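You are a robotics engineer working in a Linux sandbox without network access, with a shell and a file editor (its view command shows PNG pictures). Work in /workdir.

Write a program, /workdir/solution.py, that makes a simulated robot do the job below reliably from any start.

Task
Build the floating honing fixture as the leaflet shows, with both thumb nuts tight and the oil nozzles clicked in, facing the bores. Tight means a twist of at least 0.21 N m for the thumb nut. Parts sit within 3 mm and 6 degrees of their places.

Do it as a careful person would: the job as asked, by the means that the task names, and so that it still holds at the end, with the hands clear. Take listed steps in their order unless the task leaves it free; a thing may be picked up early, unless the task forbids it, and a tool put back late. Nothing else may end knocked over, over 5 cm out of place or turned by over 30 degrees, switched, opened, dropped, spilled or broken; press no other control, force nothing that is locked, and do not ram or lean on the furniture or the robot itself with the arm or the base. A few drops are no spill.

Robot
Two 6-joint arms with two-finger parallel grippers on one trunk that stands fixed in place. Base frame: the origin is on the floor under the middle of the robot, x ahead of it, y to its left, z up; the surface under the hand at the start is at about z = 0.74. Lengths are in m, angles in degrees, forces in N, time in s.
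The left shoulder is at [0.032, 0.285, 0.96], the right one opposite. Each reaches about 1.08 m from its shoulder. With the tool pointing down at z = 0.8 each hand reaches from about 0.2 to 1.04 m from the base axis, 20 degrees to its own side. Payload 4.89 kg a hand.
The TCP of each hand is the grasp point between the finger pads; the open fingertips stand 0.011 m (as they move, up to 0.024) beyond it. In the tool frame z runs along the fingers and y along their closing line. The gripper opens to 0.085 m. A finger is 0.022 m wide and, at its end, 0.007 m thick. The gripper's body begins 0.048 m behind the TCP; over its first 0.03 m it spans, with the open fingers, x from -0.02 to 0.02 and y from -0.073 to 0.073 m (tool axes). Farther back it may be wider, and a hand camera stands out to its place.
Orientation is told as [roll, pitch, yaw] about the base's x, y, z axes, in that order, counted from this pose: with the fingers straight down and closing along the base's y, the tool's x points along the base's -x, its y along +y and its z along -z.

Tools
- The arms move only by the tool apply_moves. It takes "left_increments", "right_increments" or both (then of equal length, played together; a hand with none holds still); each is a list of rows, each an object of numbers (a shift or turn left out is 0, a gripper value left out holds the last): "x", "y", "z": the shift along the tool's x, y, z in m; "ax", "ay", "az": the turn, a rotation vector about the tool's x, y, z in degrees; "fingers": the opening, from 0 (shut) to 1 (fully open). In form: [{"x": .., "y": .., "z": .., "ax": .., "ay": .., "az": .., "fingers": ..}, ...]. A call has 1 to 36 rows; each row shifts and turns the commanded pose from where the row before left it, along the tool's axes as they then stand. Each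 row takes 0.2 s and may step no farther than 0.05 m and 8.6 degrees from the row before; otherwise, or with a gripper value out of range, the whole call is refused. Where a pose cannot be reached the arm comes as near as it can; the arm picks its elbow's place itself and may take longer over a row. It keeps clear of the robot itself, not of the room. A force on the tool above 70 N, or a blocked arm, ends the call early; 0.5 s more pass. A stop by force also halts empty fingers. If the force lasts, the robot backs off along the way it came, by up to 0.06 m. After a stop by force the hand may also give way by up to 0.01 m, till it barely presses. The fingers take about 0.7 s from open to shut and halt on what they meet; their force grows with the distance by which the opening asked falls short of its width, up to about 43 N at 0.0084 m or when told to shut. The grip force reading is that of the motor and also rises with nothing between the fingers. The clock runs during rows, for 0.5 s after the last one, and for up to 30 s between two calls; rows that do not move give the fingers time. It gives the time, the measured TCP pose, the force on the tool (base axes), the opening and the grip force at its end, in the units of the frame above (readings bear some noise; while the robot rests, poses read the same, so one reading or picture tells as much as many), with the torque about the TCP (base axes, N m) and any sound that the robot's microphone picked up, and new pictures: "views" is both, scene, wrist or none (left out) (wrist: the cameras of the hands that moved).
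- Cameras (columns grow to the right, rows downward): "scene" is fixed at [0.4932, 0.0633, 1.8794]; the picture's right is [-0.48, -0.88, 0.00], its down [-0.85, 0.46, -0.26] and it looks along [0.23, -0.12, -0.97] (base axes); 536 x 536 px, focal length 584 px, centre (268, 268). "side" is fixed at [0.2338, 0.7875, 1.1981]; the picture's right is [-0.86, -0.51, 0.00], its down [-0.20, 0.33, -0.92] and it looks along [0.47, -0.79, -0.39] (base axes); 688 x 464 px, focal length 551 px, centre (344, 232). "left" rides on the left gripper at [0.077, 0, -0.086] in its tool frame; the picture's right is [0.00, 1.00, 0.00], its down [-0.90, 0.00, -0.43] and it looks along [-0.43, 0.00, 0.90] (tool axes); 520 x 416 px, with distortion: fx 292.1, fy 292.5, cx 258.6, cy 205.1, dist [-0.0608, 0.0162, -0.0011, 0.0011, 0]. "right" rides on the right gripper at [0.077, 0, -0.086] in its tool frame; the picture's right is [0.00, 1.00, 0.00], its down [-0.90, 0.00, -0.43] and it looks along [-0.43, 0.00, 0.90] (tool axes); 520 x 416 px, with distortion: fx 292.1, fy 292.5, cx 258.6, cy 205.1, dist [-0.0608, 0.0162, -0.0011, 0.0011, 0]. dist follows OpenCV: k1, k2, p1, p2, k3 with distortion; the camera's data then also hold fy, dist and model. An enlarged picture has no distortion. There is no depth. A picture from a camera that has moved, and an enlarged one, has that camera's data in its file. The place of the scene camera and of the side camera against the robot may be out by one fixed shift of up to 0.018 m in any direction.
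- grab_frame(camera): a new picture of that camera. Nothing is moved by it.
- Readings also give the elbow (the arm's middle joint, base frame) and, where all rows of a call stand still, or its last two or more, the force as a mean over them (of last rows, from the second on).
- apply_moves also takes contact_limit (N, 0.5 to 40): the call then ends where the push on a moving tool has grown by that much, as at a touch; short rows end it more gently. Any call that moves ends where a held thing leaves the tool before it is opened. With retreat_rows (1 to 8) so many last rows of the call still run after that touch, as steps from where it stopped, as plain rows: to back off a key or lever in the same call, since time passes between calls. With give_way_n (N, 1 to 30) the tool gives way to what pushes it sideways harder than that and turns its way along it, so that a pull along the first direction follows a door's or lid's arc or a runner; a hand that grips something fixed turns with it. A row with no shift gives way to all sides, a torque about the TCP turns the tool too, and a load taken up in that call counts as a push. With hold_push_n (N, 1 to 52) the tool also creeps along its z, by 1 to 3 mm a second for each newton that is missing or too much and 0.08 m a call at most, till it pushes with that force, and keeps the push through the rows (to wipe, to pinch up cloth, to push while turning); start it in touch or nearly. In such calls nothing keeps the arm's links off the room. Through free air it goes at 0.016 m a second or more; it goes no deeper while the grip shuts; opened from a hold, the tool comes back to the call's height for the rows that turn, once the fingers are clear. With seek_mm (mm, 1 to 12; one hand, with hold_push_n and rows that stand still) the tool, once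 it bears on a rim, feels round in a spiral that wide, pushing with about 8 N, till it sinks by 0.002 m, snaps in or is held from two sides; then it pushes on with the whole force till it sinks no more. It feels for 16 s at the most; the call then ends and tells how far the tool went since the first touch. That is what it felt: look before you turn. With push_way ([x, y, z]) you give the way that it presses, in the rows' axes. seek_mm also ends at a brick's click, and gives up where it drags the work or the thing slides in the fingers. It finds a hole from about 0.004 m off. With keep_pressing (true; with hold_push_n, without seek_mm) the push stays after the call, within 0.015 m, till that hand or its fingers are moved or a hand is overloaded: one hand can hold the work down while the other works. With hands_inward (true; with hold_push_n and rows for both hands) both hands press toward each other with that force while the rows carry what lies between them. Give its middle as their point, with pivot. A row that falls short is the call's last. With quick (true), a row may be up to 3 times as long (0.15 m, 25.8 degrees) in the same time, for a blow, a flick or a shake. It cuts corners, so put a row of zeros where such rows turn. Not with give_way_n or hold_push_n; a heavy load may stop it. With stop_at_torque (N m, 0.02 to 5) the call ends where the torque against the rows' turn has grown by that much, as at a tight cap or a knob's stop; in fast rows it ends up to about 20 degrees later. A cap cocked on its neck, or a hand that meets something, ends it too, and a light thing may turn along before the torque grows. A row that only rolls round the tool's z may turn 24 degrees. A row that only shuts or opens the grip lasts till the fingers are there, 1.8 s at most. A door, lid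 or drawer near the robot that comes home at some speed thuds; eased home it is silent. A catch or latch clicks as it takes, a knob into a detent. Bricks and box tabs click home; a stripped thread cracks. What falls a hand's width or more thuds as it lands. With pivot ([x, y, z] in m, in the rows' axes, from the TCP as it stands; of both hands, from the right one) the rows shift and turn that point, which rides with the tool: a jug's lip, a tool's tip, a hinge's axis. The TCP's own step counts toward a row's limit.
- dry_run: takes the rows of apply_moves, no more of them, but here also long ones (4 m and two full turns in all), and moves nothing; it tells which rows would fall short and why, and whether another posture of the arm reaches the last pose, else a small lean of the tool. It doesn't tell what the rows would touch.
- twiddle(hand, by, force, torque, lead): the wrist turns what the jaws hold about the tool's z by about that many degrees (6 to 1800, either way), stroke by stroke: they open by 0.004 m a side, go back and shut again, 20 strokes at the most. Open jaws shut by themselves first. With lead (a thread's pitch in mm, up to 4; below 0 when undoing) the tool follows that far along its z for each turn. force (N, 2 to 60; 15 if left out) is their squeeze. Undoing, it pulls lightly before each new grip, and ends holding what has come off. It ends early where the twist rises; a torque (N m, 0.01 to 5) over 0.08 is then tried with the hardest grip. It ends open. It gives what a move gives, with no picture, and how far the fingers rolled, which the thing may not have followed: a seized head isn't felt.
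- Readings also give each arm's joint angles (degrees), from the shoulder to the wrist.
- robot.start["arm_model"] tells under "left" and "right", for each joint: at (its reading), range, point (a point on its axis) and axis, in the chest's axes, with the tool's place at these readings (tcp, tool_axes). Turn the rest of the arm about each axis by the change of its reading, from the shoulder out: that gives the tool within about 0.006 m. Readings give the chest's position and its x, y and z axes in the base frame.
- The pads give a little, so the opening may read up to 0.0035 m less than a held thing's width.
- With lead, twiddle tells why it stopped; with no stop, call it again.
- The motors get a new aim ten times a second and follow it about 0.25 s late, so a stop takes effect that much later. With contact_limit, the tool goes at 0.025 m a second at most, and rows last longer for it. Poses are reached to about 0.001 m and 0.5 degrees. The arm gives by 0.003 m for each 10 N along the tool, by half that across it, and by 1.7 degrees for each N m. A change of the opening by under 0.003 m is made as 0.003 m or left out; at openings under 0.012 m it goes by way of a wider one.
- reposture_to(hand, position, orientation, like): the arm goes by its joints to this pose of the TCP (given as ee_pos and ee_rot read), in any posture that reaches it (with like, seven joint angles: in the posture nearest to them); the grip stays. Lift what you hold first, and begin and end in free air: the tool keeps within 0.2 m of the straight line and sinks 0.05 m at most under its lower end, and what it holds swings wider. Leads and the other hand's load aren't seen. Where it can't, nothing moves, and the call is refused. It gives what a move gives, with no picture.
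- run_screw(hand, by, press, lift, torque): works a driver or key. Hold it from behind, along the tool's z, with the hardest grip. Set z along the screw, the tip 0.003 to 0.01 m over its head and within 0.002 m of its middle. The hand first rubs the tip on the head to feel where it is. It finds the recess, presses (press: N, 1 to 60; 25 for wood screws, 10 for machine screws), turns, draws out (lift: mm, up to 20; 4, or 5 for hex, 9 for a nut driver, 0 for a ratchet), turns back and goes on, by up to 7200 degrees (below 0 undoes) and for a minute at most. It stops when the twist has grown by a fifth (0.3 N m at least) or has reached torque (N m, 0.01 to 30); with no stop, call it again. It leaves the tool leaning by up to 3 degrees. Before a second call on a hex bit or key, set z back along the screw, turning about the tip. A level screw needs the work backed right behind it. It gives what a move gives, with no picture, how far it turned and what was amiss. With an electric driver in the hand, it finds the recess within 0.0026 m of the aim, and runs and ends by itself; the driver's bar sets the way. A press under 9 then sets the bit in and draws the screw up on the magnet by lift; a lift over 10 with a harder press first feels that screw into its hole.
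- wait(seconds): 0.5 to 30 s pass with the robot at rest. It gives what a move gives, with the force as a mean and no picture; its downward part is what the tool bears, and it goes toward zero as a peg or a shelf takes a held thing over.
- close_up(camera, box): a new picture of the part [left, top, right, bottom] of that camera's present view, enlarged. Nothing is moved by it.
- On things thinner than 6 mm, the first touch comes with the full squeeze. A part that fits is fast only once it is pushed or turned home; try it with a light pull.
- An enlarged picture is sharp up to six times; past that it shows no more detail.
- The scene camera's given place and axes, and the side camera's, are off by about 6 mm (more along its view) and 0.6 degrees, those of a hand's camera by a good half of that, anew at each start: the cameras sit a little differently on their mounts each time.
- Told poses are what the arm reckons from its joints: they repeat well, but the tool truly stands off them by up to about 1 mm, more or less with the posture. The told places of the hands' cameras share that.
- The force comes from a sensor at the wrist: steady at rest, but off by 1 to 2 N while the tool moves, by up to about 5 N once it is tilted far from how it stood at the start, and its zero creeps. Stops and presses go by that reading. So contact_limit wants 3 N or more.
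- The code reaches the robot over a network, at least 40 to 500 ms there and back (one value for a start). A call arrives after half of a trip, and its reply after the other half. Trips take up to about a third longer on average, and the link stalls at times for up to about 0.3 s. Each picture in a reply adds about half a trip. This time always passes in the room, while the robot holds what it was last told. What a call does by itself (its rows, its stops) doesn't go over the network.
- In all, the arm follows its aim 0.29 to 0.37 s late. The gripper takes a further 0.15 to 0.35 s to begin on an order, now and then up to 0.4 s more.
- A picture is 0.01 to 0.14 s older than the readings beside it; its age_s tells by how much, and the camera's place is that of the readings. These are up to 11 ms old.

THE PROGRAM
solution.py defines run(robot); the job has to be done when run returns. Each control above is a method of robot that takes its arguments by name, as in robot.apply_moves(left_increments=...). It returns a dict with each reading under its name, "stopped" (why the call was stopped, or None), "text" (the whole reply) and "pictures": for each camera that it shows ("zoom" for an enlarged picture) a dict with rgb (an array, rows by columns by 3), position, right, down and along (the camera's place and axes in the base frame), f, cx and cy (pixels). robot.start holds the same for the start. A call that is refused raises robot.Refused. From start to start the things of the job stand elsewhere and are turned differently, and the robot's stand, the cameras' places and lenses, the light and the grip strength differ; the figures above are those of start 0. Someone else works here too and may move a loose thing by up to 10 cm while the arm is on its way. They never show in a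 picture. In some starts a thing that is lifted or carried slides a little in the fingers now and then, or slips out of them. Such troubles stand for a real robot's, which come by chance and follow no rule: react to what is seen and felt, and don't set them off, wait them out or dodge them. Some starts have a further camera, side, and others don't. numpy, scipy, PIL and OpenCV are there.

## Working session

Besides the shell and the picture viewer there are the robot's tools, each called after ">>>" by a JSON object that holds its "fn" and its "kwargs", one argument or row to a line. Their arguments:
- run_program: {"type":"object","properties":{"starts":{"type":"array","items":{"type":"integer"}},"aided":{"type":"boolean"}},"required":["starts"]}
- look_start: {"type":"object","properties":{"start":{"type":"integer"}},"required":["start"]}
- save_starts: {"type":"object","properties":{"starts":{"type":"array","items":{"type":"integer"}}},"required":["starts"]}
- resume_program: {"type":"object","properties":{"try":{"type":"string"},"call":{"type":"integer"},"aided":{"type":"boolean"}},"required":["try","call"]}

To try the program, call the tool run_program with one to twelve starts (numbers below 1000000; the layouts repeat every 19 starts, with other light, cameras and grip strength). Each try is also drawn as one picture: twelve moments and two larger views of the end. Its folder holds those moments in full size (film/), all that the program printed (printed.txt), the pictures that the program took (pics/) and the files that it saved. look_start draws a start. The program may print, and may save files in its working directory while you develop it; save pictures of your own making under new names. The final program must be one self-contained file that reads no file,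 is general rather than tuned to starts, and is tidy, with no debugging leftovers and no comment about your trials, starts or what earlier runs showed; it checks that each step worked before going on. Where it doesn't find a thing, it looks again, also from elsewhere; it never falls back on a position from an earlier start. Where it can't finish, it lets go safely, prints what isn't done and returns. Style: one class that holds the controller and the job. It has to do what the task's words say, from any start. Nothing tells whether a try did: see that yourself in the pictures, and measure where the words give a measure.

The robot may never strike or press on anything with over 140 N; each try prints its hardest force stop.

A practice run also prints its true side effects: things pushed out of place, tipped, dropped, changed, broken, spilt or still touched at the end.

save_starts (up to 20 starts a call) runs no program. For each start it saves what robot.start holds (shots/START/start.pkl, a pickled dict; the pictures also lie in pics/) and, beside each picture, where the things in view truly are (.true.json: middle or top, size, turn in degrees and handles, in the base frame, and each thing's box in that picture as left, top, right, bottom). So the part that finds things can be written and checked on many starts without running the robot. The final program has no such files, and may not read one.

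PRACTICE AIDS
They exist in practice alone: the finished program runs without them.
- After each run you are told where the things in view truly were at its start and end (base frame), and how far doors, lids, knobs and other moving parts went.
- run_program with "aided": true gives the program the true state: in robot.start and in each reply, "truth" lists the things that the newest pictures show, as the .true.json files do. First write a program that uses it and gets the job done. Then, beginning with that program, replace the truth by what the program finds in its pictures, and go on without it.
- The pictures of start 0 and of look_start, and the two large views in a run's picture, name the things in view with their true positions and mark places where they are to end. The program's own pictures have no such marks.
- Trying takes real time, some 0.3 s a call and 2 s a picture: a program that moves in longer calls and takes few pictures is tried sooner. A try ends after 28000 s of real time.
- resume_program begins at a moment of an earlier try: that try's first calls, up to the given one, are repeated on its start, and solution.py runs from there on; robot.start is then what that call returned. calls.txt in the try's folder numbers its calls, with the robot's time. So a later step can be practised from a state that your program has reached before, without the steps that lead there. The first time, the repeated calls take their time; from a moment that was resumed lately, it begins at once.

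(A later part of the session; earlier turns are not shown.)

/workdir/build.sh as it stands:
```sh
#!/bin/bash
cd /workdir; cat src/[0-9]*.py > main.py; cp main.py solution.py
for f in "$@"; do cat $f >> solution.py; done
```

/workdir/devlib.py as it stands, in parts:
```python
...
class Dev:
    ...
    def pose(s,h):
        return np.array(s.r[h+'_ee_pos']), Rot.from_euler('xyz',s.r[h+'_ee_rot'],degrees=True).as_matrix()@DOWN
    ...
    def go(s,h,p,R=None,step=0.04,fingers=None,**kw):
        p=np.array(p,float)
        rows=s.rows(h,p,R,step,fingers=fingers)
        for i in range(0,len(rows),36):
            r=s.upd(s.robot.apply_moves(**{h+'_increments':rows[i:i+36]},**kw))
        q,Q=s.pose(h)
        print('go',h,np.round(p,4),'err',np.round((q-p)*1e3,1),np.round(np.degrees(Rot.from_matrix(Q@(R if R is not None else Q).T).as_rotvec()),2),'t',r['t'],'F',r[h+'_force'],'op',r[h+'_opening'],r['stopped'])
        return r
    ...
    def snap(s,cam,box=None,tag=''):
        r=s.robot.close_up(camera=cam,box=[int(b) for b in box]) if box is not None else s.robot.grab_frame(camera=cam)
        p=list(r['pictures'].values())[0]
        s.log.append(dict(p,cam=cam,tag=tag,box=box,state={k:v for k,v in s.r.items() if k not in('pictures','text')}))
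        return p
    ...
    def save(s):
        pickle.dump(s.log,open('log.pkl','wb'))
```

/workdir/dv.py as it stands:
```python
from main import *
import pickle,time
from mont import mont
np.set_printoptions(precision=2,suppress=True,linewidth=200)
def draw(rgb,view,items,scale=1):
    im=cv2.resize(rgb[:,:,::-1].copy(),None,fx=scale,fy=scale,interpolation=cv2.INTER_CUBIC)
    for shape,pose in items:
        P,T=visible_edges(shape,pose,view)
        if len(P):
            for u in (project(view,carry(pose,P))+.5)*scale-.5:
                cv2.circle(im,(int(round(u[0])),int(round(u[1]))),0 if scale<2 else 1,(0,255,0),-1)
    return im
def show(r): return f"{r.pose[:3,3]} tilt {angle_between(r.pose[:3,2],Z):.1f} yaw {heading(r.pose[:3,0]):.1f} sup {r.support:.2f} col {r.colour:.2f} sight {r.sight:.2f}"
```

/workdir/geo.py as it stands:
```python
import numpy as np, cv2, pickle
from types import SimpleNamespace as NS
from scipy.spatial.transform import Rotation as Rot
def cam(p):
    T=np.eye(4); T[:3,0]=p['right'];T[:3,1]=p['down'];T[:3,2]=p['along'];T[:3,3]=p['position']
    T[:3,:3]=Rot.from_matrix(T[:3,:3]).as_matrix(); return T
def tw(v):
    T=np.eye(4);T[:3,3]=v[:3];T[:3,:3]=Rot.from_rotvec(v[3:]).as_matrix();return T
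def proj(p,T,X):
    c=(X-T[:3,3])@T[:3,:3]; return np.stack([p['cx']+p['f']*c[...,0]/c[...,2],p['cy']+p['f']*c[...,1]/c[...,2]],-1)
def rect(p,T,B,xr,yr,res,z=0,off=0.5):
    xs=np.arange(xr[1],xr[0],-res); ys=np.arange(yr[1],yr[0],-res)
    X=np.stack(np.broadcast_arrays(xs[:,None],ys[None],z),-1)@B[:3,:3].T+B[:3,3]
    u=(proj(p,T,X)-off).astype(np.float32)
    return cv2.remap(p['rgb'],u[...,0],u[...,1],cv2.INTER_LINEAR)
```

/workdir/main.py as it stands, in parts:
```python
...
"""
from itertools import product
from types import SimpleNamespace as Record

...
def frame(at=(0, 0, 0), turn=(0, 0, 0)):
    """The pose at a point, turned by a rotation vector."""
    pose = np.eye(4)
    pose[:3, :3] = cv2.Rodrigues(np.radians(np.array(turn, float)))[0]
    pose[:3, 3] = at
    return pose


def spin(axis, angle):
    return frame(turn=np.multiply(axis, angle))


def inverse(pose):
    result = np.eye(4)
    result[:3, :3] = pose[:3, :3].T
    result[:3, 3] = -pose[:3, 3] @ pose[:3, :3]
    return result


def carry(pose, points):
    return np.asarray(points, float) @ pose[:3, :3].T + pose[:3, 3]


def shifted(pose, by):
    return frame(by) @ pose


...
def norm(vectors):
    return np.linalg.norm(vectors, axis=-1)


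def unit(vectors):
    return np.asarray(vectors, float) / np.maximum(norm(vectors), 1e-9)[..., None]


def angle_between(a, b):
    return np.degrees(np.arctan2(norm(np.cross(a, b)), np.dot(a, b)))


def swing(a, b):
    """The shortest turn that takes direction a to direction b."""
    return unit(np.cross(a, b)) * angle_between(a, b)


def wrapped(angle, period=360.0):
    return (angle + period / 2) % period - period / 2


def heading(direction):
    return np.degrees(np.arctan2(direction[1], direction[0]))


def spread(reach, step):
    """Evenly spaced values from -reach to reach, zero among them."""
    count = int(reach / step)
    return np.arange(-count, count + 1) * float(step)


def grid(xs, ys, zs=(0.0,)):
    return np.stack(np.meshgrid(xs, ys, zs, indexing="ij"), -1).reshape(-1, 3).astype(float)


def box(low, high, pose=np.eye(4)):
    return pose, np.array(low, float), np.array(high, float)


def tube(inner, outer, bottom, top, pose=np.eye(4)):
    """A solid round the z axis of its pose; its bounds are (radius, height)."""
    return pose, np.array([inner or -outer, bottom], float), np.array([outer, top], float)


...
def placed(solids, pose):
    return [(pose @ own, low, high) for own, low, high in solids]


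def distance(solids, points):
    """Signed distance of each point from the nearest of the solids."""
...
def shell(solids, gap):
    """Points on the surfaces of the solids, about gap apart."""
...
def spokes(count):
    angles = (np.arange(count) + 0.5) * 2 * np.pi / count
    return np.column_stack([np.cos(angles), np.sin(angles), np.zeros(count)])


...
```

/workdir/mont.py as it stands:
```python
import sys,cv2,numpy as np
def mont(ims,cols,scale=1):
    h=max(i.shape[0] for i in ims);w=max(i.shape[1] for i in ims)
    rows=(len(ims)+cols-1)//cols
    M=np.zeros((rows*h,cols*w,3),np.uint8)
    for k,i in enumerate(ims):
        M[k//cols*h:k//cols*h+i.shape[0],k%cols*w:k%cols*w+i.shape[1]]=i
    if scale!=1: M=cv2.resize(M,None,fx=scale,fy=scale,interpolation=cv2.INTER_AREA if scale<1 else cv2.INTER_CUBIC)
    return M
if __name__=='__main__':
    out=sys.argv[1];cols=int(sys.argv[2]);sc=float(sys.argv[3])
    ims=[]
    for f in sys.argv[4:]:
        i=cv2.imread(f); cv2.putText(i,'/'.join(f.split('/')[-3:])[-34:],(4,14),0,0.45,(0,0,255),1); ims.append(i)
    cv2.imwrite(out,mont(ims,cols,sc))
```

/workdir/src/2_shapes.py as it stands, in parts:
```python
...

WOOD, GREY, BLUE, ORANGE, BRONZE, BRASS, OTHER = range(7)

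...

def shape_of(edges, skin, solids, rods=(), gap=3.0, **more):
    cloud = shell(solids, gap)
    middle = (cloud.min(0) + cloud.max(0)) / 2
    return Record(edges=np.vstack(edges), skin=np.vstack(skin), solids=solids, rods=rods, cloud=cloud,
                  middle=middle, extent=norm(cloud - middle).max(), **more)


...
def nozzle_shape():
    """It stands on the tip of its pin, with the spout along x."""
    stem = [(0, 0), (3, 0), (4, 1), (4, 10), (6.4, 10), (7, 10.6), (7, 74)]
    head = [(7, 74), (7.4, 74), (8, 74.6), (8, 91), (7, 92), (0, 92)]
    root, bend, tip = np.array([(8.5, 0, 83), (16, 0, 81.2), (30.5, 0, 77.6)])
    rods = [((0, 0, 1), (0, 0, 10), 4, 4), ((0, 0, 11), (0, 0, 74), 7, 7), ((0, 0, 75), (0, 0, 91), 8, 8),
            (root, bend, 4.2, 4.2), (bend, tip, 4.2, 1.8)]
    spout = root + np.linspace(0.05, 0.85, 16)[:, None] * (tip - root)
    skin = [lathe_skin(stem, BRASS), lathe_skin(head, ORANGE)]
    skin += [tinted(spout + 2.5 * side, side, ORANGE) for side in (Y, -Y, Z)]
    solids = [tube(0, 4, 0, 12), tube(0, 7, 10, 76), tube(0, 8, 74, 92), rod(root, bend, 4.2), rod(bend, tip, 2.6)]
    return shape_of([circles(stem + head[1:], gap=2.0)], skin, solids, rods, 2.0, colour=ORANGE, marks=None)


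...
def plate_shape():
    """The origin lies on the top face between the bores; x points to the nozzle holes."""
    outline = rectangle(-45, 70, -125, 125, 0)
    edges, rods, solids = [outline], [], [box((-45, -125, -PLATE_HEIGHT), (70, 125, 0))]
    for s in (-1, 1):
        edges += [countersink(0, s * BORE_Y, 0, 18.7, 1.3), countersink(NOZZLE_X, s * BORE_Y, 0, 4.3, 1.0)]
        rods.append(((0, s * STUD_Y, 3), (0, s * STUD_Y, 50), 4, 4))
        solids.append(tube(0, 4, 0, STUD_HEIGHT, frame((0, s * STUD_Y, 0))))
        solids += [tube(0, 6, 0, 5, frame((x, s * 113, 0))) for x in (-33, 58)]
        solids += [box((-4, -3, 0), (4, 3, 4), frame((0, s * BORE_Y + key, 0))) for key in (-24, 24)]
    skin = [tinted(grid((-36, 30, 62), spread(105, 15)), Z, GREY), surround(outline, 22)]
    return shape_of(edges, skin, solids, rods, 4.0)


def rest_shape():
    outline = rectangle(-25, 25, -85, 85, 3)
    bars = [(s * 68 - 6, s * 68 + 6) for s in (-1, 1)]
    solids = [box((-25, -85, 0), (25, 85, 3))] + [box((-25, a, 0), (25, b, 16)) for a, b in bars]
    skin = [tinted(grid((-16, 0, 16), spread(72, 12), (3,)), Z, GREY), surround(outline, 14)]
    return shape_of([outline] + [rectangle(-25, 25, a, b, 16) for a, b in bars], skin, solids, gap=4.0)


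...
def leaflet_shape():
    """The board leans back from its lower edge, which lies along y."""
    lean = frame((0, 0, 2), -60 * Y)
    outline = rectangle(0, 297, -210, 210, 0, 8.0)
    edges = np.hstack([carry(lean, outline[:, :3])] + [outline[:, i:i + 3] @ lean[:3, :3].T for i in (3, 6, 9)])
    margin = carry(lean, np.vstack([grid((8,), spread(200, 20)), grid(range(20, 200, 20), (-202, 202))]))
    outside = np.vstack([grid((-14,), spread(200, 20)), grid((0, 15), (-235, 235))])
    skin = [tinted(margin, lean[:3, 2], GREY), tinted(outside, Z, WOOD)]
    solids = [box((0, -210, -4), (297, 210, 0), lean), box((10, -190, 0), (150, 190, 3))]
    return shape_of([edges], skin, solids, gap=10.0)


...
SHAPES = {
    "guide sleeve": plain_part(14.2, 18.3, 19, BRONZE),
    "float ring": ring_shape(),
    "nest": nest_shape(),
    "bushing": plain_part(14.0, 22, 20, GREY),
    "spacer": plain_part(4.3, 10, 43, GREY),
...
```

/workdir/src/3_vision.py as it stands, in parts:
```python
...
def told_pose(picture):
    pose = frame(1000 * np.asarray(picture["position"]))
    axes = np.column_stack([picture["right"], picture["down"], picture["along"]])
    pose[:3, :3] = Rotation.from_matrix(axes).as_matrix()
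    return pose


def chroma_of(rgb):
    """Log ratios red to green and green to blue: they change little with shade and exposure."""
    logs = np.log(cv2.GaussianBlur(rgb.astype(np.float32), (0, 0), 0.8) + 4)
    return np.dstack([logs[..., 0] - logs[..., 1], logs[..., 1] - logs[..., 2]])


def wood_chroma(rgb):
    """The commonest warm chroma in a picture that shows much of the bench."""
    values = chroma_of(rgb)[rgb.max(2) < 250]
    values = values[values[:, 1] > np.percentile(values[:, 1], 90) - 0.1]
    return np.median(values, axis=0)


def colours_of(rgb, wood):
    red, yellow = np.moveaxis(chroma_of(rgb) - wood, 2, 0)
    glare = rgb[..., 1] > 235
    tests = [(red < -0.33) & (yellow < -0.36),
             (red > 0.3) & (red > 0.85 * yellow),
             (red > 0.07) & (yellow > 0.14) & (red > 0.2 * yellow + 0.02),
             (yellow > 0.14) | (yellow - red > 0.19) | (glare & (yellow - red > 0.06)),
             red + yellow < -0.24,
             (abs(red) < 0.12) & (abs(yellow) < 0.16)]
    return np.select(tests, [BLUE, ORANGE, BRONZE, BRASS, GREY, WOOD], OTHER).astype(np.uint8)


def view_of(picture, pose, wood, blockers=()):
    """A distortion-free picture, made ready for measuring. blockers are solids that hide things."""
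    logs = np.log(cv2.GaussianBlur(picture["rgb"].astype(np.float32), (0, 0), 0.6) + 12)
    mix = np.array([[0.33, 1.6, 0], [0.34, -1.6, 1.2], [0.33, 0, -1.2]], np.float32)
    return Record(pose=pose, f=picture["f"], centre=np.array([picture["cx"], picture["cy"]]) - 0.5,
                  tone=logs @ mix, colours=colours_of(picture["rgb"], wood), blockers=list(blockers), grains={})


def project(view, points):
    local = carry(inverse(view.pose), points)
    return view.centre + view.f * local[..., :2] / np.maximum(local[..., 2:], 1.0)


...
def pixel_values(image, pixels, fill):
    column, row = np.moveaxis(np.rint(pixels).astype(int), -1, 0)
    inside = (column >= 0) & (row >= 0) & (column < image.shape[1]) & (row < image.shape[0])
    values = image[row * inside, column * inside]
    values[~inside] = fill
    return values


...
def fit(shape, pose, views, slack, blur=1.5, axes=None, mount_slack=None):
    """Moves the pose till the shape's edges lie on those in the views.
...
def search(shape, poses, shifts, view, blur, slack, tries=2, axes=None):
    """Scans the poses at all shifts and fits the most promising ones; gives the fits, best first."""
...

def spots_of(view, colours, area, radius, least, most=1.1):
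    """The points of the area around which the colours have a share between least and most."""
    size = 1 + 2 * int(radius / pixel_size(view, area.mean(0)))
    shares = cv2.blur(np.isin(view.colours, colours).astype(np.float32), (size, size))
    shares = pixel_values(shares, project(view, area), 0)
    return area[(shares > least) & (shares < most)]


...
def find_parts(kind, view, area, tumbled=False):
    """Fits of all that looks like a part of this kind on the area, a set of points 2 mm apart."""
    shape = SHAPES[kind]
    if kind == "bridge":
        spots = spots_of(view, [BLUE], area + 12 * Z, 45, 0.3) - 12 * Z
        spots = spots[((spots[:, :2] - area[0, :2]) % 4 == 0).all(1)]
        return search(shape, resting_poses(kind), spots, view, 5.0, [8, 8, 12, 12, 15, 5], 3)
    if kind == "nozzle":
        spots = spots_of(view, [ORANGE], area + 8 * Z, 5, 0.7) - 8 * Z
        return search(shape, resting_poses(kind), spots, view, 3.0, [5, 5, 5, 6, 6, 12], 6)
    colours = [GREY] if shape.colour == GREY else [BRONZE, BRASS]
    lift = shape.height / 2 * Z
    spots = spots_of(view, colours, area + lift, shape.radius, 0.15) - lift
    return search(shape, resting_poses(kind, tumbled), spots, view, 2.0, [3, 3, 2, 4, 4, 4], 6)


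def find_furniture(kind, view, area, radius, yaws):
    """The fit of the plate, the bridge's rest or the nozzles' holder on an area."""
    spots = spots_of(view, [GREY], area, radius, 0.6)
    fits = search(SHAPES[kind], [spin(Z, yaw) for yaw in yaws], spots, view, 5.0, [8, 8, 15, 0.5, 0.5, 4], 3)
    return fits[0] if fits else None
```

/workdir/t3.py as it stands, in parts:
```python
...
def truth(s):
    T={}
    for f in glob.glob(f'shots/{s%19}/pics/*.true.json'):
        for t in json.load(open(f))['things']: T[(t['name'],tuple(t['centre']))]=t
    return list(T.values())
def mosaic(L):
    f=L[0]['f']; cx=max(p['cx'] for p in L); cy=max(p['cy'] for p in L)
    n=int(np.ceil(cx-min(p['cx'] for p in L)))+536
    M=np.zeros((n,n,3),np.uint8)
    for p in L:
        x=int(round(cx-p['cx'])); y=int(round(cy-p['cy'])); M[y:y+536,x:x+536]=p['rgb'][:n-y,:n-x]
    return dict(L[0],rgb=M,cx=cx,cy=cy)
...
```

View /workdir/v/a.png

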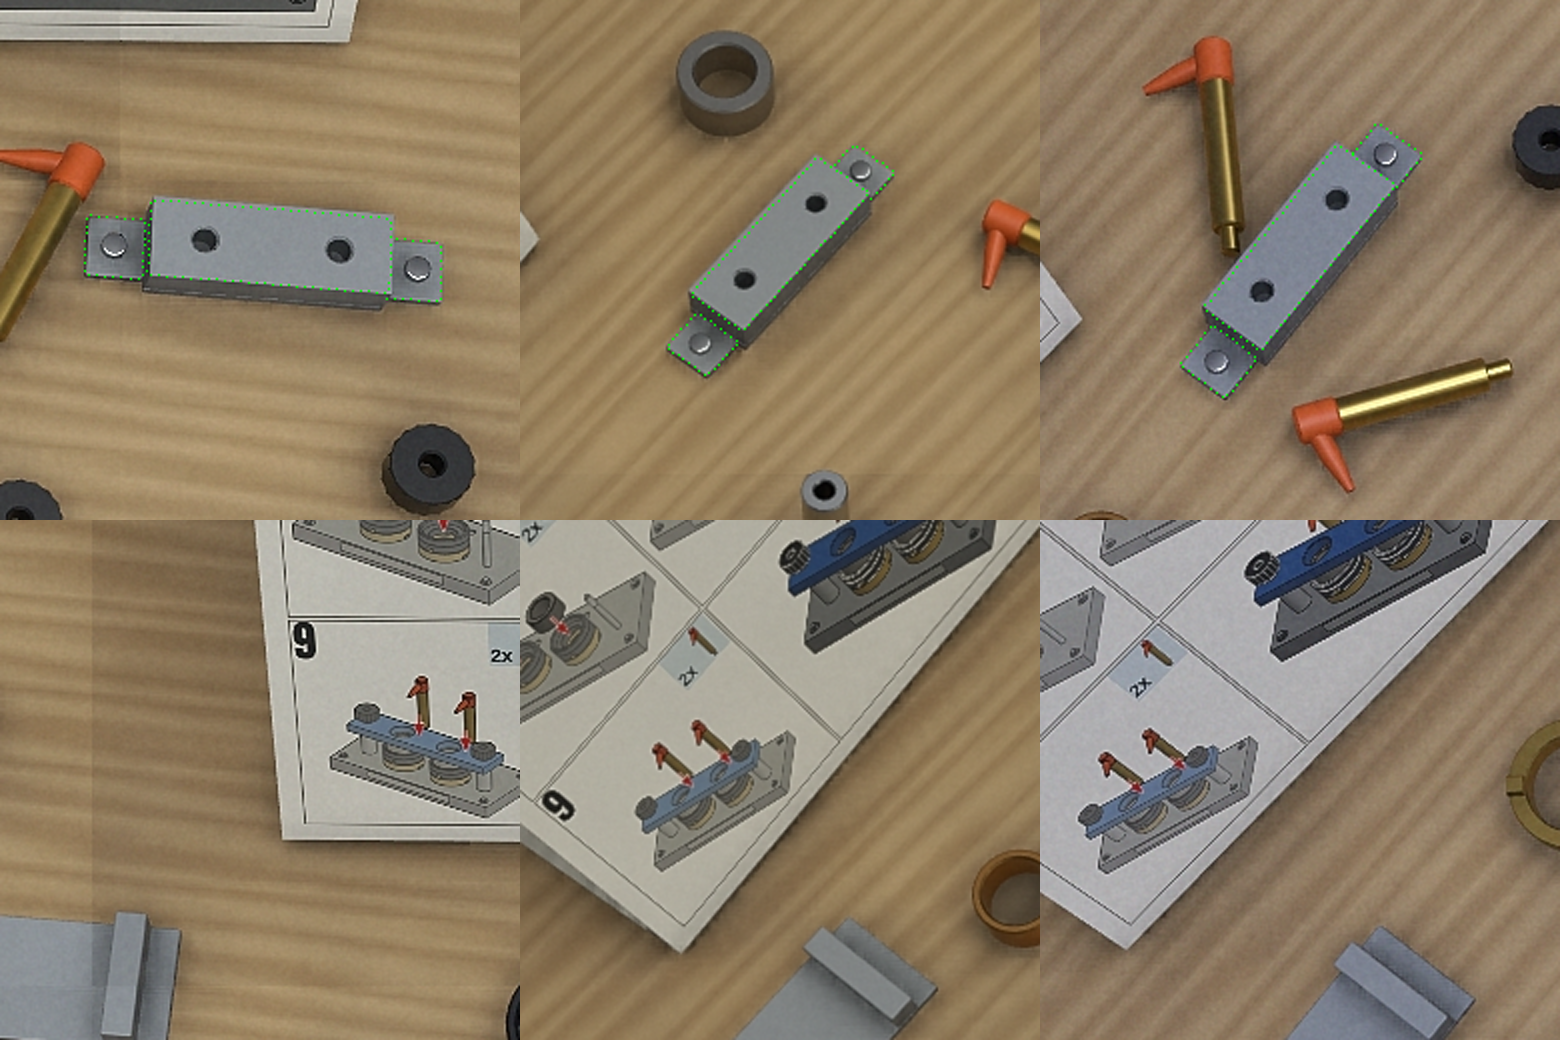

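```bash
cd /workdir && cat > t7.py <<'EOF'
from dv import *
from t3 import mosaic,truth
import sys,glob
KIND={'bronze guide sleeve':'guide sleeve','brass float ring':'float ring','black nest':'nest','raw bushing':'bushing','spacer sleeve':'spacer','blue clamp bridge':'bridge','thumb nut':'thumb nut','oil nozzle':'nozzle'}
def prep(s):
    m=mosaic(pickle.load(open(glob.glob(f'runs/*_start{s}/log.pkl')[0],'rb')))
    w=wood_chroma(m['rgb']); v=view_of(m,told_pose(m),w)
    P=find_furniture('plate',v,grid(range(500,1050,5),range(-400,400,5),(758,)),50,spread(40,4)).pose
    P=frame((*P[:2,3],758),Z*heading(P[:3,0]))
    fit(SHAPES['plate'],P,[v],[.01]*6,4,mount_slack=[15,15,15,.6,.6,.6])
    F={'plate':P}
    for k,rad in(('rest',20),('holder',12)):
        A=grid(range(500,1200,4),range(-600,600,4),(P[2,3]-18,))
        A=A[distance(placed(SHAPES['plate'].solids,P),A)>15]
        F[k]=find_furniture(k,v,A,rad,[heading(P[:3,0])]).pose
    A=grid(range(850,1300,6),range(-400,400,6),(P[2,3]-18,))
    F['leaflet']=search(SHAPES['leaflet'],[spin(Z,a) for a in spread(12,3)],A,v,7.0,[10,10,2,.5,3,4],2)[0].pose
    return m,v,F
if __name__=='__main__':
  for s in map(int,sys.argv[1:]):
    m,v,F=prep(s); T=truth(s)
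    A=grid(range(450,1200,2),range(-680,680,2),(740,))
    A=A[carry(inverse(F['leaflet']),A)[:,0]*(abs(carry(inverse(F['leaflet']),A)[:,1])<260)<=0]
    print('start',s)
    for k in ['bridge','nozzle','float ring','guide sleeve','nest','bushing','spacer','thumb nut']:
        t=time.time(); R=find_parts(k,v,A); out=''
        C=np.array([x['centre'] for x in T if KIND[x['name']]==k])*1000
        for r in R[:5]:
            c=carry(r.pose,SHAPES[k].middle if k!='nozzle' else (0,0,46)); d=norm((C-c)[:,:2]).min() if len(C) else 999
            out+=f" {'+' if d<25 else '-'}{r.merit:.2f}({r.support:.2f},{r.colour:.2f})"
        if k=='bridge': v.blockers=placed(SHAPES[k].solids,R[0].pose); out+=' tilt %.0f z %.0f'%(angle_between(R[0].pose[:3,2],Z),R[0].pose[2,3])
        print('  %-12s'%k,'%.1fs'%(time.time()-t),out)
EOF
python3 t7.py 19 21 23 25 29
```

```text
start 19
  bridge       0.6s  +0.94(0.95,0.99) +0.54(0.62,0.82) -0.54(0.62,0.81) tilt 19 z 746
  nozzle       0.6s  +0.85(0.88,0.95) +0.84(0.89,0.93) +0.72(0.82,0.82) +0.66(0.82,0.73)
  float ring   0.2s  +0.91(0.94,0.95) +0.87(0.90,0.95)
  guide sleeve 0.2s  +0.95(0.97,0.96) +0.91(0.94,0.96) +0.91(0.94,0.96) +0.67(0.69,0.96) +0.58(0.60,0.96)
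  nest         0.5s  +0.94(0.95,0.99) +0.94(0.95,0.99) +0.88(0.89,0.99) +0.87(0.88,0.99) -0.40(0.53,0.66)
  bushing      0.3s  +0.92(0.94,0.98) +0.88(0.89,0.98) -0.83(0.85,0.98) -0.81(0.82,0.98) -0.53(0.67,0.69)
  spacer       0.3s  +0.79(0.82,0.96) +0.78(0.81,0.96) -0.54(0.56,0.96) -0.53(0.61,0.80) -0.52(0.54,0.96)
  thumb nut    0.4s  +0.90(0.91,0.98) +0.88(0.89,0.98) -0.52(0.52,0.98) +0.48(0.55,0.82) -0.40(0.40,0.98)
start 21
  bridge       0.6s  +0.86(0.87,0.99) -0.38(0.49,0.70) -0.34(0.42,0.74) tilt 6 z 750
  nozzle       0.4s  +0.79(0.89,0.84) +0.76(0.86,0.83) +0.67(0.78,0.80) +0.65(0.81,0.73)
  float ring   0.2s  +0.78(0.81,0.95) +0.35(0.48,0.62)
  guide sleeve 0.1s  +0.78(0.94,0.76) -0.29(0.53,0.36) +0.28(0.94,0.00)
  nest         0.6s  +0.90(0.91,0.99) +0.90(0.91,0.99) +0.89(0.90,0.98) +0.55(0.71,0.69) -0.32(0.42,0.66)
  bushing      0.4s  +0.88(0.89,0.98) +0.86(0.87,0.98) -0.86(0.87,0.98) -0.83(0.84,0.98) -0.51(0.52,0.98)
  spacer       0.4s  +0.78(0.80,0.96) +0.74(0.76,0.96) -0.48(0.56,0.80) -0.47(0.49,0.96) -0.45(0.54,0.76)
  thumb nut    0.5s  +0.91(0.93,0.98) +0.86(0.87,0.98) -0.48(0.49,0.98) -0.44(0.45,0.98) -0.42(0.43,0.98)
start 23
  bridge       0.5s  +0.83(0.84,0.99) +0.83(0.84,0.99) +0.43(0.53,0.74) tilt 11 z 730
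  nozzle       0.8s  +0.87(0.89,0.98) +0.78(0.87,0.85) +0.76(0.82,0.89) +0.67(0.80,0.76) +0.57(0.67,0.78)
  float ring   0.2s  +0.86(0.89,0.95) +0.81(0.84,0.95)
  guide sleeve 0.1s  +0.93(0.95,0.96) +0.32(0.98,0.04) -0.27(0.54,0.28)
  nest         0.5s  +0.93(0.94,0.99) +0.93(0.93,0.99) +0.88(0.89,0.99) +0.49(0.61,0.72) -0.41(0.53,0.66)
  bushing      0.3s  -0.87(0.88,0.98) +0.86(0.88,0.98) -0.85(0.87,0.98) +0.82(0.84,0.98) -0.58(0.59,0.98)
  spacer       0.3s  +0.70(0.72,0.96) +0.67(0.69,0.96) -0.57(0.67,0.80) -0.57(0.59,0.96) -0.54(0.56,0.96)
  thumb nut    0.4s  +0.93(0.94,0.98) +0.85(0.86,0.98) -0.50(0.50,0.98) -0.35(0.35,0.98) -0.35(0.35,0.98)
start 25
  bridge       0.6s  +0.95(0.96,0.99) +0.43(0.54,0.70) -0.40(0.49,0.74) tilt 3 z 764
  nozzle       0.6s  +0.83(0.88,0.93) +0.78(0.89,0.81) +0.71(0.81,0.82) +0.65(0.81,0.72) +0.56(0.71,0.70)
  float ring   0.1s  +0.81(0.84,0.94)
  guide sleeve 0.1s  +0.93(0.96,0.96) +0.86(0.99,0.80) +0.66(0.68,0.96)
  nest         0.7s  +0.95(0.96,0.99) +0.95(0.96,0.99) +0.94(0.95,0.99) +0.94(0.95,0.99) -0.39(0.49,0.70)
  bushing      0.5s  +0.90(0.92,0.98) +0.90(0.91,0.98) -0.86(0.87,0.98) -0.83(0.84,0.98) -0.56(0.71,0.69)
  spacer       0.4s  +0.86(0.88,0.96) +0.83(0.86,0.96) -0.52(0.53,0.96) -0.51(0.53,0.96) -0.50(0.55,0.88)
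  thumb nut    0.5s  +0.92(0.93,0.98) +0.87(0.89,0.98) -0.54(0.55,0.98) +0.44(0.55,0.71) -0.42(0.43,0.98)
start 29
  bridge       0.6s  +0.91(0.92,0.99) -0.35(0.41,0.79) -0.31(0.37,0.78) tilt 7 z 755
  nozzle       0.6s  +0.81(0.88,0.89) +0.73(0.83,0.82) +0.66(0.78,0.77) +0.64(0.76,0.78)
  float ring   0.1s  +0.75(0.78,0.96) +0.28(0.55,0.30)
  guide sleeve 0.1s  +0.90(0.93,0.96) +0.51(0.53,0.96) +0.29(0.95,0.00)
  nest         0.5s  +0.84(0.86,0.97) +0.84(0.86,0.97) +0.74(0.80,0.90) +0.41(0.58,0.58) -0.35(0.46,0.66)
  bushing      0.3s  +0.82(0.83,0.98) +0.80(0.81,0.98) -0.78(0.79,0.98) -0.73(0.75,0.98) -0.43(0.43,0.98)
  spacer       0.3s  +0.66(0.67,0.96) +0.61(0.63,0.96) -0.57(0.59,0.96) -0.42(0.49,0.80) -0.36(0.37,0.96)
  thumb nut    0.4s  +0.86(0.88,0.98) +0.84(0.85,0.98) -0.26(0.26,0.98) -0.24(0.24,0.98)
```

```bash
cd /workdir && python3 - <<'EOF'
s=open('src/2_shapes.py').read()
s=s.replace("WOOD, GREY, BLUE, ORANGE, BRONZE, BRASS, OTHER = range(7)","WOOD, GREY, BLUE, ORANGE, BRASS, OTHER = range(6)")
s=s.replace("19, BRONZE)","19, BRASS)")
s=s.replace("def shape_of(edges, skin, solids, rods=(), gap=3.0, **more):\n    cloud = shell(solids, gap)","def shape_of(edges, skin, solids, rods=(), **more):\n    cloud = shell(solids, 2.0)")
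s=s.replace("skin, solids, rods, 2.0, colour=ORANGE","skin, solids, rods, colour=ORANGE").replace("solids, rods, 4.0)","solids, rods)").replace(", gap=4.0)",")").replace(", gap=10.0)",")")
s=s.replace("solids = [box((0, -210, -4), (297, 210, 0), lean), box((10, -190, 0), (150, 190, 3))]","solids = [box((-4, -216, 2), (305, 216, 4), lean)]")
open('src/2_shapes.py','w').write(s)
s=open('src/3_vision.py').read()
s=s.replace("""             (red > 0.07) & (yellow > 0.14) & (red > 0.2 * yellow + 0.02),
""","").replace("[BLUE, ORANGE, BRONZE, BRASS, GREY, WOOD]","[BLUE, ORANGE, BRASS, GREY, WOOD]")
s=s.replace("""    colours = [GREY] if shape.colour == GREY else [BRONZE, BRASS]
""","").replace("spots_of(view, colours, area + lift","spots_of(view, shape.colour, area + lift")
s=s.replace("def spots_of(view, colours, area, radius, least, most=1.1):","def spots_of(view, colour, area, radius, least):").replace("around which the colours have a share between least and most","around which the colour has at least that share")
s=s.replace("np.isin(view.colours, colours).astype","(view.colours == colour).astype").replace("""    shares = pixel_values(shares, project(view, area), 0)
    return area[(shares > least) & (shares < most)]""","""    return area[pixel_values(shares, project(view, area), 0) > least]""")
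s=s.replace("[BLUE], area","BLUE, area").replace("[ORANGE], area","ORANGE, area").replace("[GREY], area","GREY, area")
s=s.replace('''def chroma_of(rgb):''','''def mosaic(tiles):
    """One picture from equally enlarged parts of a camera's view."""
    centre = np.max([(tile["cx"], tile["cy"]) for tile in tiles], axis=0)
    corners = np.rint([centre - (tile["cx"], tile["cy"]) for tile in tiles]).astype(int)
    height, width = tiles[0]["rgb"].shape[:2]
    rgb = np.zeros((corners[:, 1].max() + height, corners[:, 0].max() + width, 3), np.uint8)
    for tile, (left, top) in zip(tiles, corners):
        rgb[top:top + height, left:left + width] = tile["rgb"]
    return dict(tiles[0], rgb=rgb, cx=centre[0], cy=centre[1])


def chroma_of(rgb):''')
open('src/3_vision.py','w').write(s)
s=open('src/1_geometry.py').read()
s=s.replace("from itertools import product\n","from functools import lru_cache\nfrom itertools import product\n")
open('src/1_geometry.py','w').write(s)
EOF
cat > src/4_planning.py <<'EOF'


# ---------------------------------------------------------------------------------------------
# What the arms and hands can do
# ---------------------------------------------------------------------------------------------

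HANDS = ("left", "right")
FULL_OPENING = 85.3
DOWN = spin(Y, 180)
UPPER_ARM, FOREARM, WRIST_OFFSET, WRIST_LINK, HAND_LENGTH = 425.0, 392.0, 134.0, 100.0, 242.0
LONGEST_STRETCH, WIDEST_ROLL = 803.0, 165.0
BELLY = np.vstack([-46 * Z, 24 * spokes(6) - 40 * Z, 42 * spokes(10) - 22 * Z])
MAP_CORNER, MAP_SIZE = np.array([200, -900]), (1800, 1200)


def tip_reach(width):
    """How far the fingertips stand beyond the TCP; they swing on links."""
    return np.sqrt(57.5 ** 2 - (width / 2 - 5.7) ** 2) - 33


def hand_solids(width, opening):
    """The fingers, as they sweep from an opening to a width, and the rest of the hand."""
    tip, inner, outer = tip_reach(width), width / 2, opening / 2
    sides = [np.eye(4), spin(Z, 180)]
    fingers = [box((-11, inner, tip - 8), (11, outer + 7.5, tip), side) for side in sides]
    fingers += [box((-11, inner, tip - 46), (11, outer + 14.5, tip_reach(opening) - 7), side) for side in sides]
    body = [box((-20, inner, -60), (20, outer + 35, tip - 42), side) for side in sides]
    body += [box((-20, -75, -105), (20, 75, -48)), tube(0, 42, -HAND_LENGTH - 50, -100),
             box((-52, -20, -124), (-28, 20, -85)), box((30, -22, -125), (106, 22, -86))]
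    return fingers, body


@lru_cache(maxsize=None)
def hand_clouds(width, opening):
    fingers, body = hand_solids(width, opening)
    return shell(fingers, 4.0), shell(body, 14.0)


def posture(shoulder, tool):
    """How the arm stands for a tool pose: its swivel, its stretch, the last joint's roll, its joints."""
    wrist = tool[:3, 3] - HAND_LENGTH * tool[:3, 2]
    offset = np.sign(shoulder[1]) * WRIST_OFFSET
    radius = max(norm((wrist - shoulder)[:2]), WRIST_OFFSET)
    swivel = heading(wrist - shoulder) + np.degrees(np.arcsin(offset / radius))
    normal = spin(Z, swivel)[:3, 1]
    link = unit(np.cross(tool[:3, 2], normal))
    knuckle = wrist - WRIST_LINK * link
    reach = knuckle + offset * normal - shoulder
    stretch = norm(reach)
    ahead = (UPPER_ARM ** 2 - FOREARM ** 2 + stretch ** 2) / (2 * stretch)
    aloft = np.sqrt(max(UPPER_ARM ** 2 - ahead ** 2, 0))
    elbow = shoulder + (ahead * reach + aloft * np.cross(reach, normal)) / stretch
    roll = np.degrees(np.arctan2(link @ tool[:3, 1], -link @ tool[:3, 0]))
    return Record(swivel=swivel, stretch=stretch, roll=roll, joints=np.array([elbow, shoulder + reach, knuckle, wrist]))


def arm_cloud(arm):
    """The undersides of the forearm and the wrist."""
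    elbow, cuff, knuckle, wrist = arm.joints
    spans = [(elbow, cuff, 16), (cuff, knuckle, 6), (knuckle + 0.5 * (knuckle - wrist), wrist, 7)]
    return (np.vstack([np.linspace(*span) for span in spans])[:, None] + BELLY).reshape(-1, 3)


def strain(shoulder, tool):
    """A cost for the posture of the arm; infinite where the arm cannot or should not stand so."""
    arm = posture(shoulder, tool)
    if not 300 < arm.stretch < LONGEST_STRETCH or abs(arm.roll) > WIDEST_ROLL or arm.joints[1:, 0].min() < 270:
        return np.inf
    return (max(arm.stretch - 720, 0) / 60) ** 2 + (arm.roll / 130) ** 4


def within_reach(shoulder, tool):
    """The tool pose, drawn in toward the shoulder as far as the arm needs."""
    for _ in range(30):
        arm = posture(shoulder, tool)
        excess = arm.stretch - LONGEST_STRETCH - 5
        if excess < 0:
            break
        tool = shifted(tool, -(excess + 0.5) * spin(Z, arm.swivel)[:3, 0])
    return tool


def arc(shoulder, start, goal):
    """Poses from start to goal that turn the way which keeps the last joint within its range."""
    leans = [swing(-Z, pose[:3, 2]) for pose in (start, goal)]
    yaws = [heading((frame(turn=-lean) @ pose)[:3, 1]) - 90 for lean, pose in zip(leans, (start, goal))]
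    first, last = posture(shoulder, start), posture(shoulder, goal)
    turn = last.swivel - first.swivel - last.roll + first.roll
    turn += wrapped(yaws[1] - yaws[0] - turn)
    count = 2 + int(max(norm(goal[:3, 3] - start[:3, 3]) / 30, (abs(turn) + norm(leans[1] - leans[0])) / 7.5))
    return [frame(at, lean) @ spin(Z, yaw) @ DOWN for at, lean, yaw in zip(
        np.linspace(start[:3, 3], goal[:3, 3], count), np.linspace(*leans, count),
        np.linspace(yaws[0], yaws[0] + turn, count))]


def map_cells(points):
    return points[..., :2] - MAP_CORNER


def relief(things, table):
    """Height maps, a millimetre a cell, of the things on the table, widened by three margins."""
    heights = np.full(MAP_SIZE, table, np.float32)
    for thing in things:
        cloud = carry(thing.pose, SHAPES[thing.kind].cloud)
        column, row = np.clip(np.rint(map_cells(cloud)).astype(int), 0, np.subtract(MAP_SIZE[::-1], 1)).T
        np.maximum.at(heights, (row, column), cloud[:, 2].astype(np.float32))
    tight = cv2.dilate(heights, np.ones((3, 3)))
    easy = cv2.dilate(tight, cv2.getStructuringElement(cv2.MORPH_ELLIPSE, (5, 5)))
    return Record(tight=tight, easy=easy, wide=cv2.dilate(easy, cv2.getStructuringElement(cv2.MORPH_ELLIPSE, (13, 13))))


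def heights_over(heights, points):
    return points[:, 2] - pixel_values(heights, map_cells(points), 0)


def access(shoulder, tool, width, ground):
    """The cost of bringing the fingers round a width at a tool pose from above, and their opening."""
    cost = strain(shoulder, tool)
    if cost < np.inf and posture(shoulder, shifted(tool, 40 * Z)).stretch < LONGEST_STRETCH + 5:
        for gap, heights, penalty in ((7, ground.easy, 0), (4.5, ground.easy, 0.7), (2.5, ground.tight, 4)):
            fingers, body = (carry(tool, cloud) for cloud in hand_clouds(width, width + 2 * gap))
            if heights_over(heights, fingers).min() > 0.3 and heights_over(ground.wide, body).min() > 4:
                room = heights_over(ground.wide, arm_cloud(posture(shoulder, tool))).min()
                return (cost + penalty + (room < 25) if room > 8 else np.inf), width + 2 * gap
    return np.inf, FULL_OPENING


# ---------------------------------------------------------------------------------------------
# Grips: tool poses in a part's frame. Grips with the same key differ only by the part's symmetry.
# ---------------------------------------------------------------------------------------------

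TILTS = (0, 10, 20, 30, 40, 50, -10, -20)
SYMMETRY = {"float ring": 180, "nest": 180, "bridge": 180, "nozzle": 360}
GRIP_HEIGHTS = {"guide sleeve": (3, 13.3), "float ring": (2,), "nest": (3,), "bushing": (3, 9.8),
                "spacer": (22,), "thumb nut": (7,)}


def grip_at(key, seat, azimuth, tilt, low, width, cost=0.0):
    """The hand leans by tilt about its closing line; the tips' lowest corner is at height low on
    the seat's z axis, or as far beside it as centres the pads."""
    tool, side = spin(Y, 180 + tilt), 1 if tilt >= 0 else -1
    corner = carry(tool, (-11 * side, 0, tip_reach(width))) - side * 11 * max(0, 1 - abs(tilt) / 45) * X
    pose = seat @ spin(Z, azimuth) @ shifted(tool, low * Z - corner)
    return Record(key=key, pose=pose, width=width, cost=cost + abs(tilt) / 15 + (tilt / 30) ** 2 + (tilt < 0))


@lru_cache(maxsize=None)
def standing_grips(kind):
    """Grips from above on a part that is the right way up."""
    if kind == "bridge":
        return [grip_at((tilt, y), spin(Z, end) @ frame(y * Y), 90, tilt, 2, 48, abs(y) / 12)
                for end, y, tilt in product((0, 180), (0, 12, -12, 24, -24, 36, -36), TILTS)]
    if kind == "nozzle":
        return [grip_at((tilt, azimuth), np.eye(4), azimuth, tilt, 69, 16)
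                for azimuth, tilt in product((0, 180), (0, 10, 20, -10, -20))]
    shape = SHAPES[kind]
    return [grip_at((tilt, low, azimuth % SYMMETRY.get(kind, 15)), np.eye(4), azimuth, tilt, low, 2 * shape.radius,
                    max(0, 12 - shape.height + low) / 6)
            for azimuth, tilt, low in product(range(0, 360, 15), TILTS, GRIP_HEIGHTS[kind])]


def stem_grips(pose):
    """Grips from above on the stem of a lying nozzle."""
    up = unit(pose[2, :3] * (1, 1, 0))
    lying = np.eye(4)
    lying[:3, :3] = np.column_stack([Z, np.cross(up, Z), up])
    return [grip_at(("stem", tilt, at, end), shifted(lying, at * Z - 7 * up), end, tilt, 1.3, 14, abs(at - 38) / 15)
            for at, end, tilt in product((22, 30, 38, 46, 54, 62), (0, 180), TILTS)]


def grips_of(kind, pose):
    if kind == "nozzle" and pose[2, 2] < 0.8:
        return stem_grips(pose)
    return standing_grips(kind)


def grip_options(shoulder, grips, pose, ground, turn_cost=lambda tool: 0.0):
    """For each key of the grips, the cheapest one that the arm can make on a part at this pose."""
    options = {}
    for grip in grips:
        tool = pose @ grip.pose
        cost = grip.cost + turn_cost(tool)
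        if tool[2, 2] < -0.55 and (grip.key not in options or cost < options[grip.key].cost):
            effort, opening = access(shoulder, tool, grip.width, ground)
            if cost + effort < (options[grip.key].cost if grip.key in options else np.inf):
                options[grip.key] = Record(cost=cost + effort, tool=tool, opening=opening, grip=grip)
    return options
EOF
cat > tail_mosaic.py <<'EOF'

import sys,pickle; sys.path.insert(0,'/workdir')
from devlib import Dev,down
def run(robot):
    d=Dev(robot)
    d.go('left',(0.36,0.55,1.0)); d.go('right',(0.36,-0.55,1.0))
    for a in (0,178,356):
        for b in (0,178,356): d.snap('scene',[a,b,a+180,b+180])
    d.save()
EOF
./build.sh tail_mosaic.py; python3 -c "
import time;t=time.time()
import main;print(time.time()-t,{k:len(s.cloud) for k,s in main.SHAPES.items()},[len(c) for c in main.hand_clouds(40,50)])"
```

```text
0.4704244136810303 {'guide sleeve': 1341, 'float ring': 1599, 'nest': 2726, 'bushing': 1609, 'spacer': 1150, 'bridge': 6770, 'thumb nut': 1145, 'nozzle': 1549, 'plate': 19472, 'rest': 6288, 'holder': 4476, 'leaflet': 67704} [744, 814]
```

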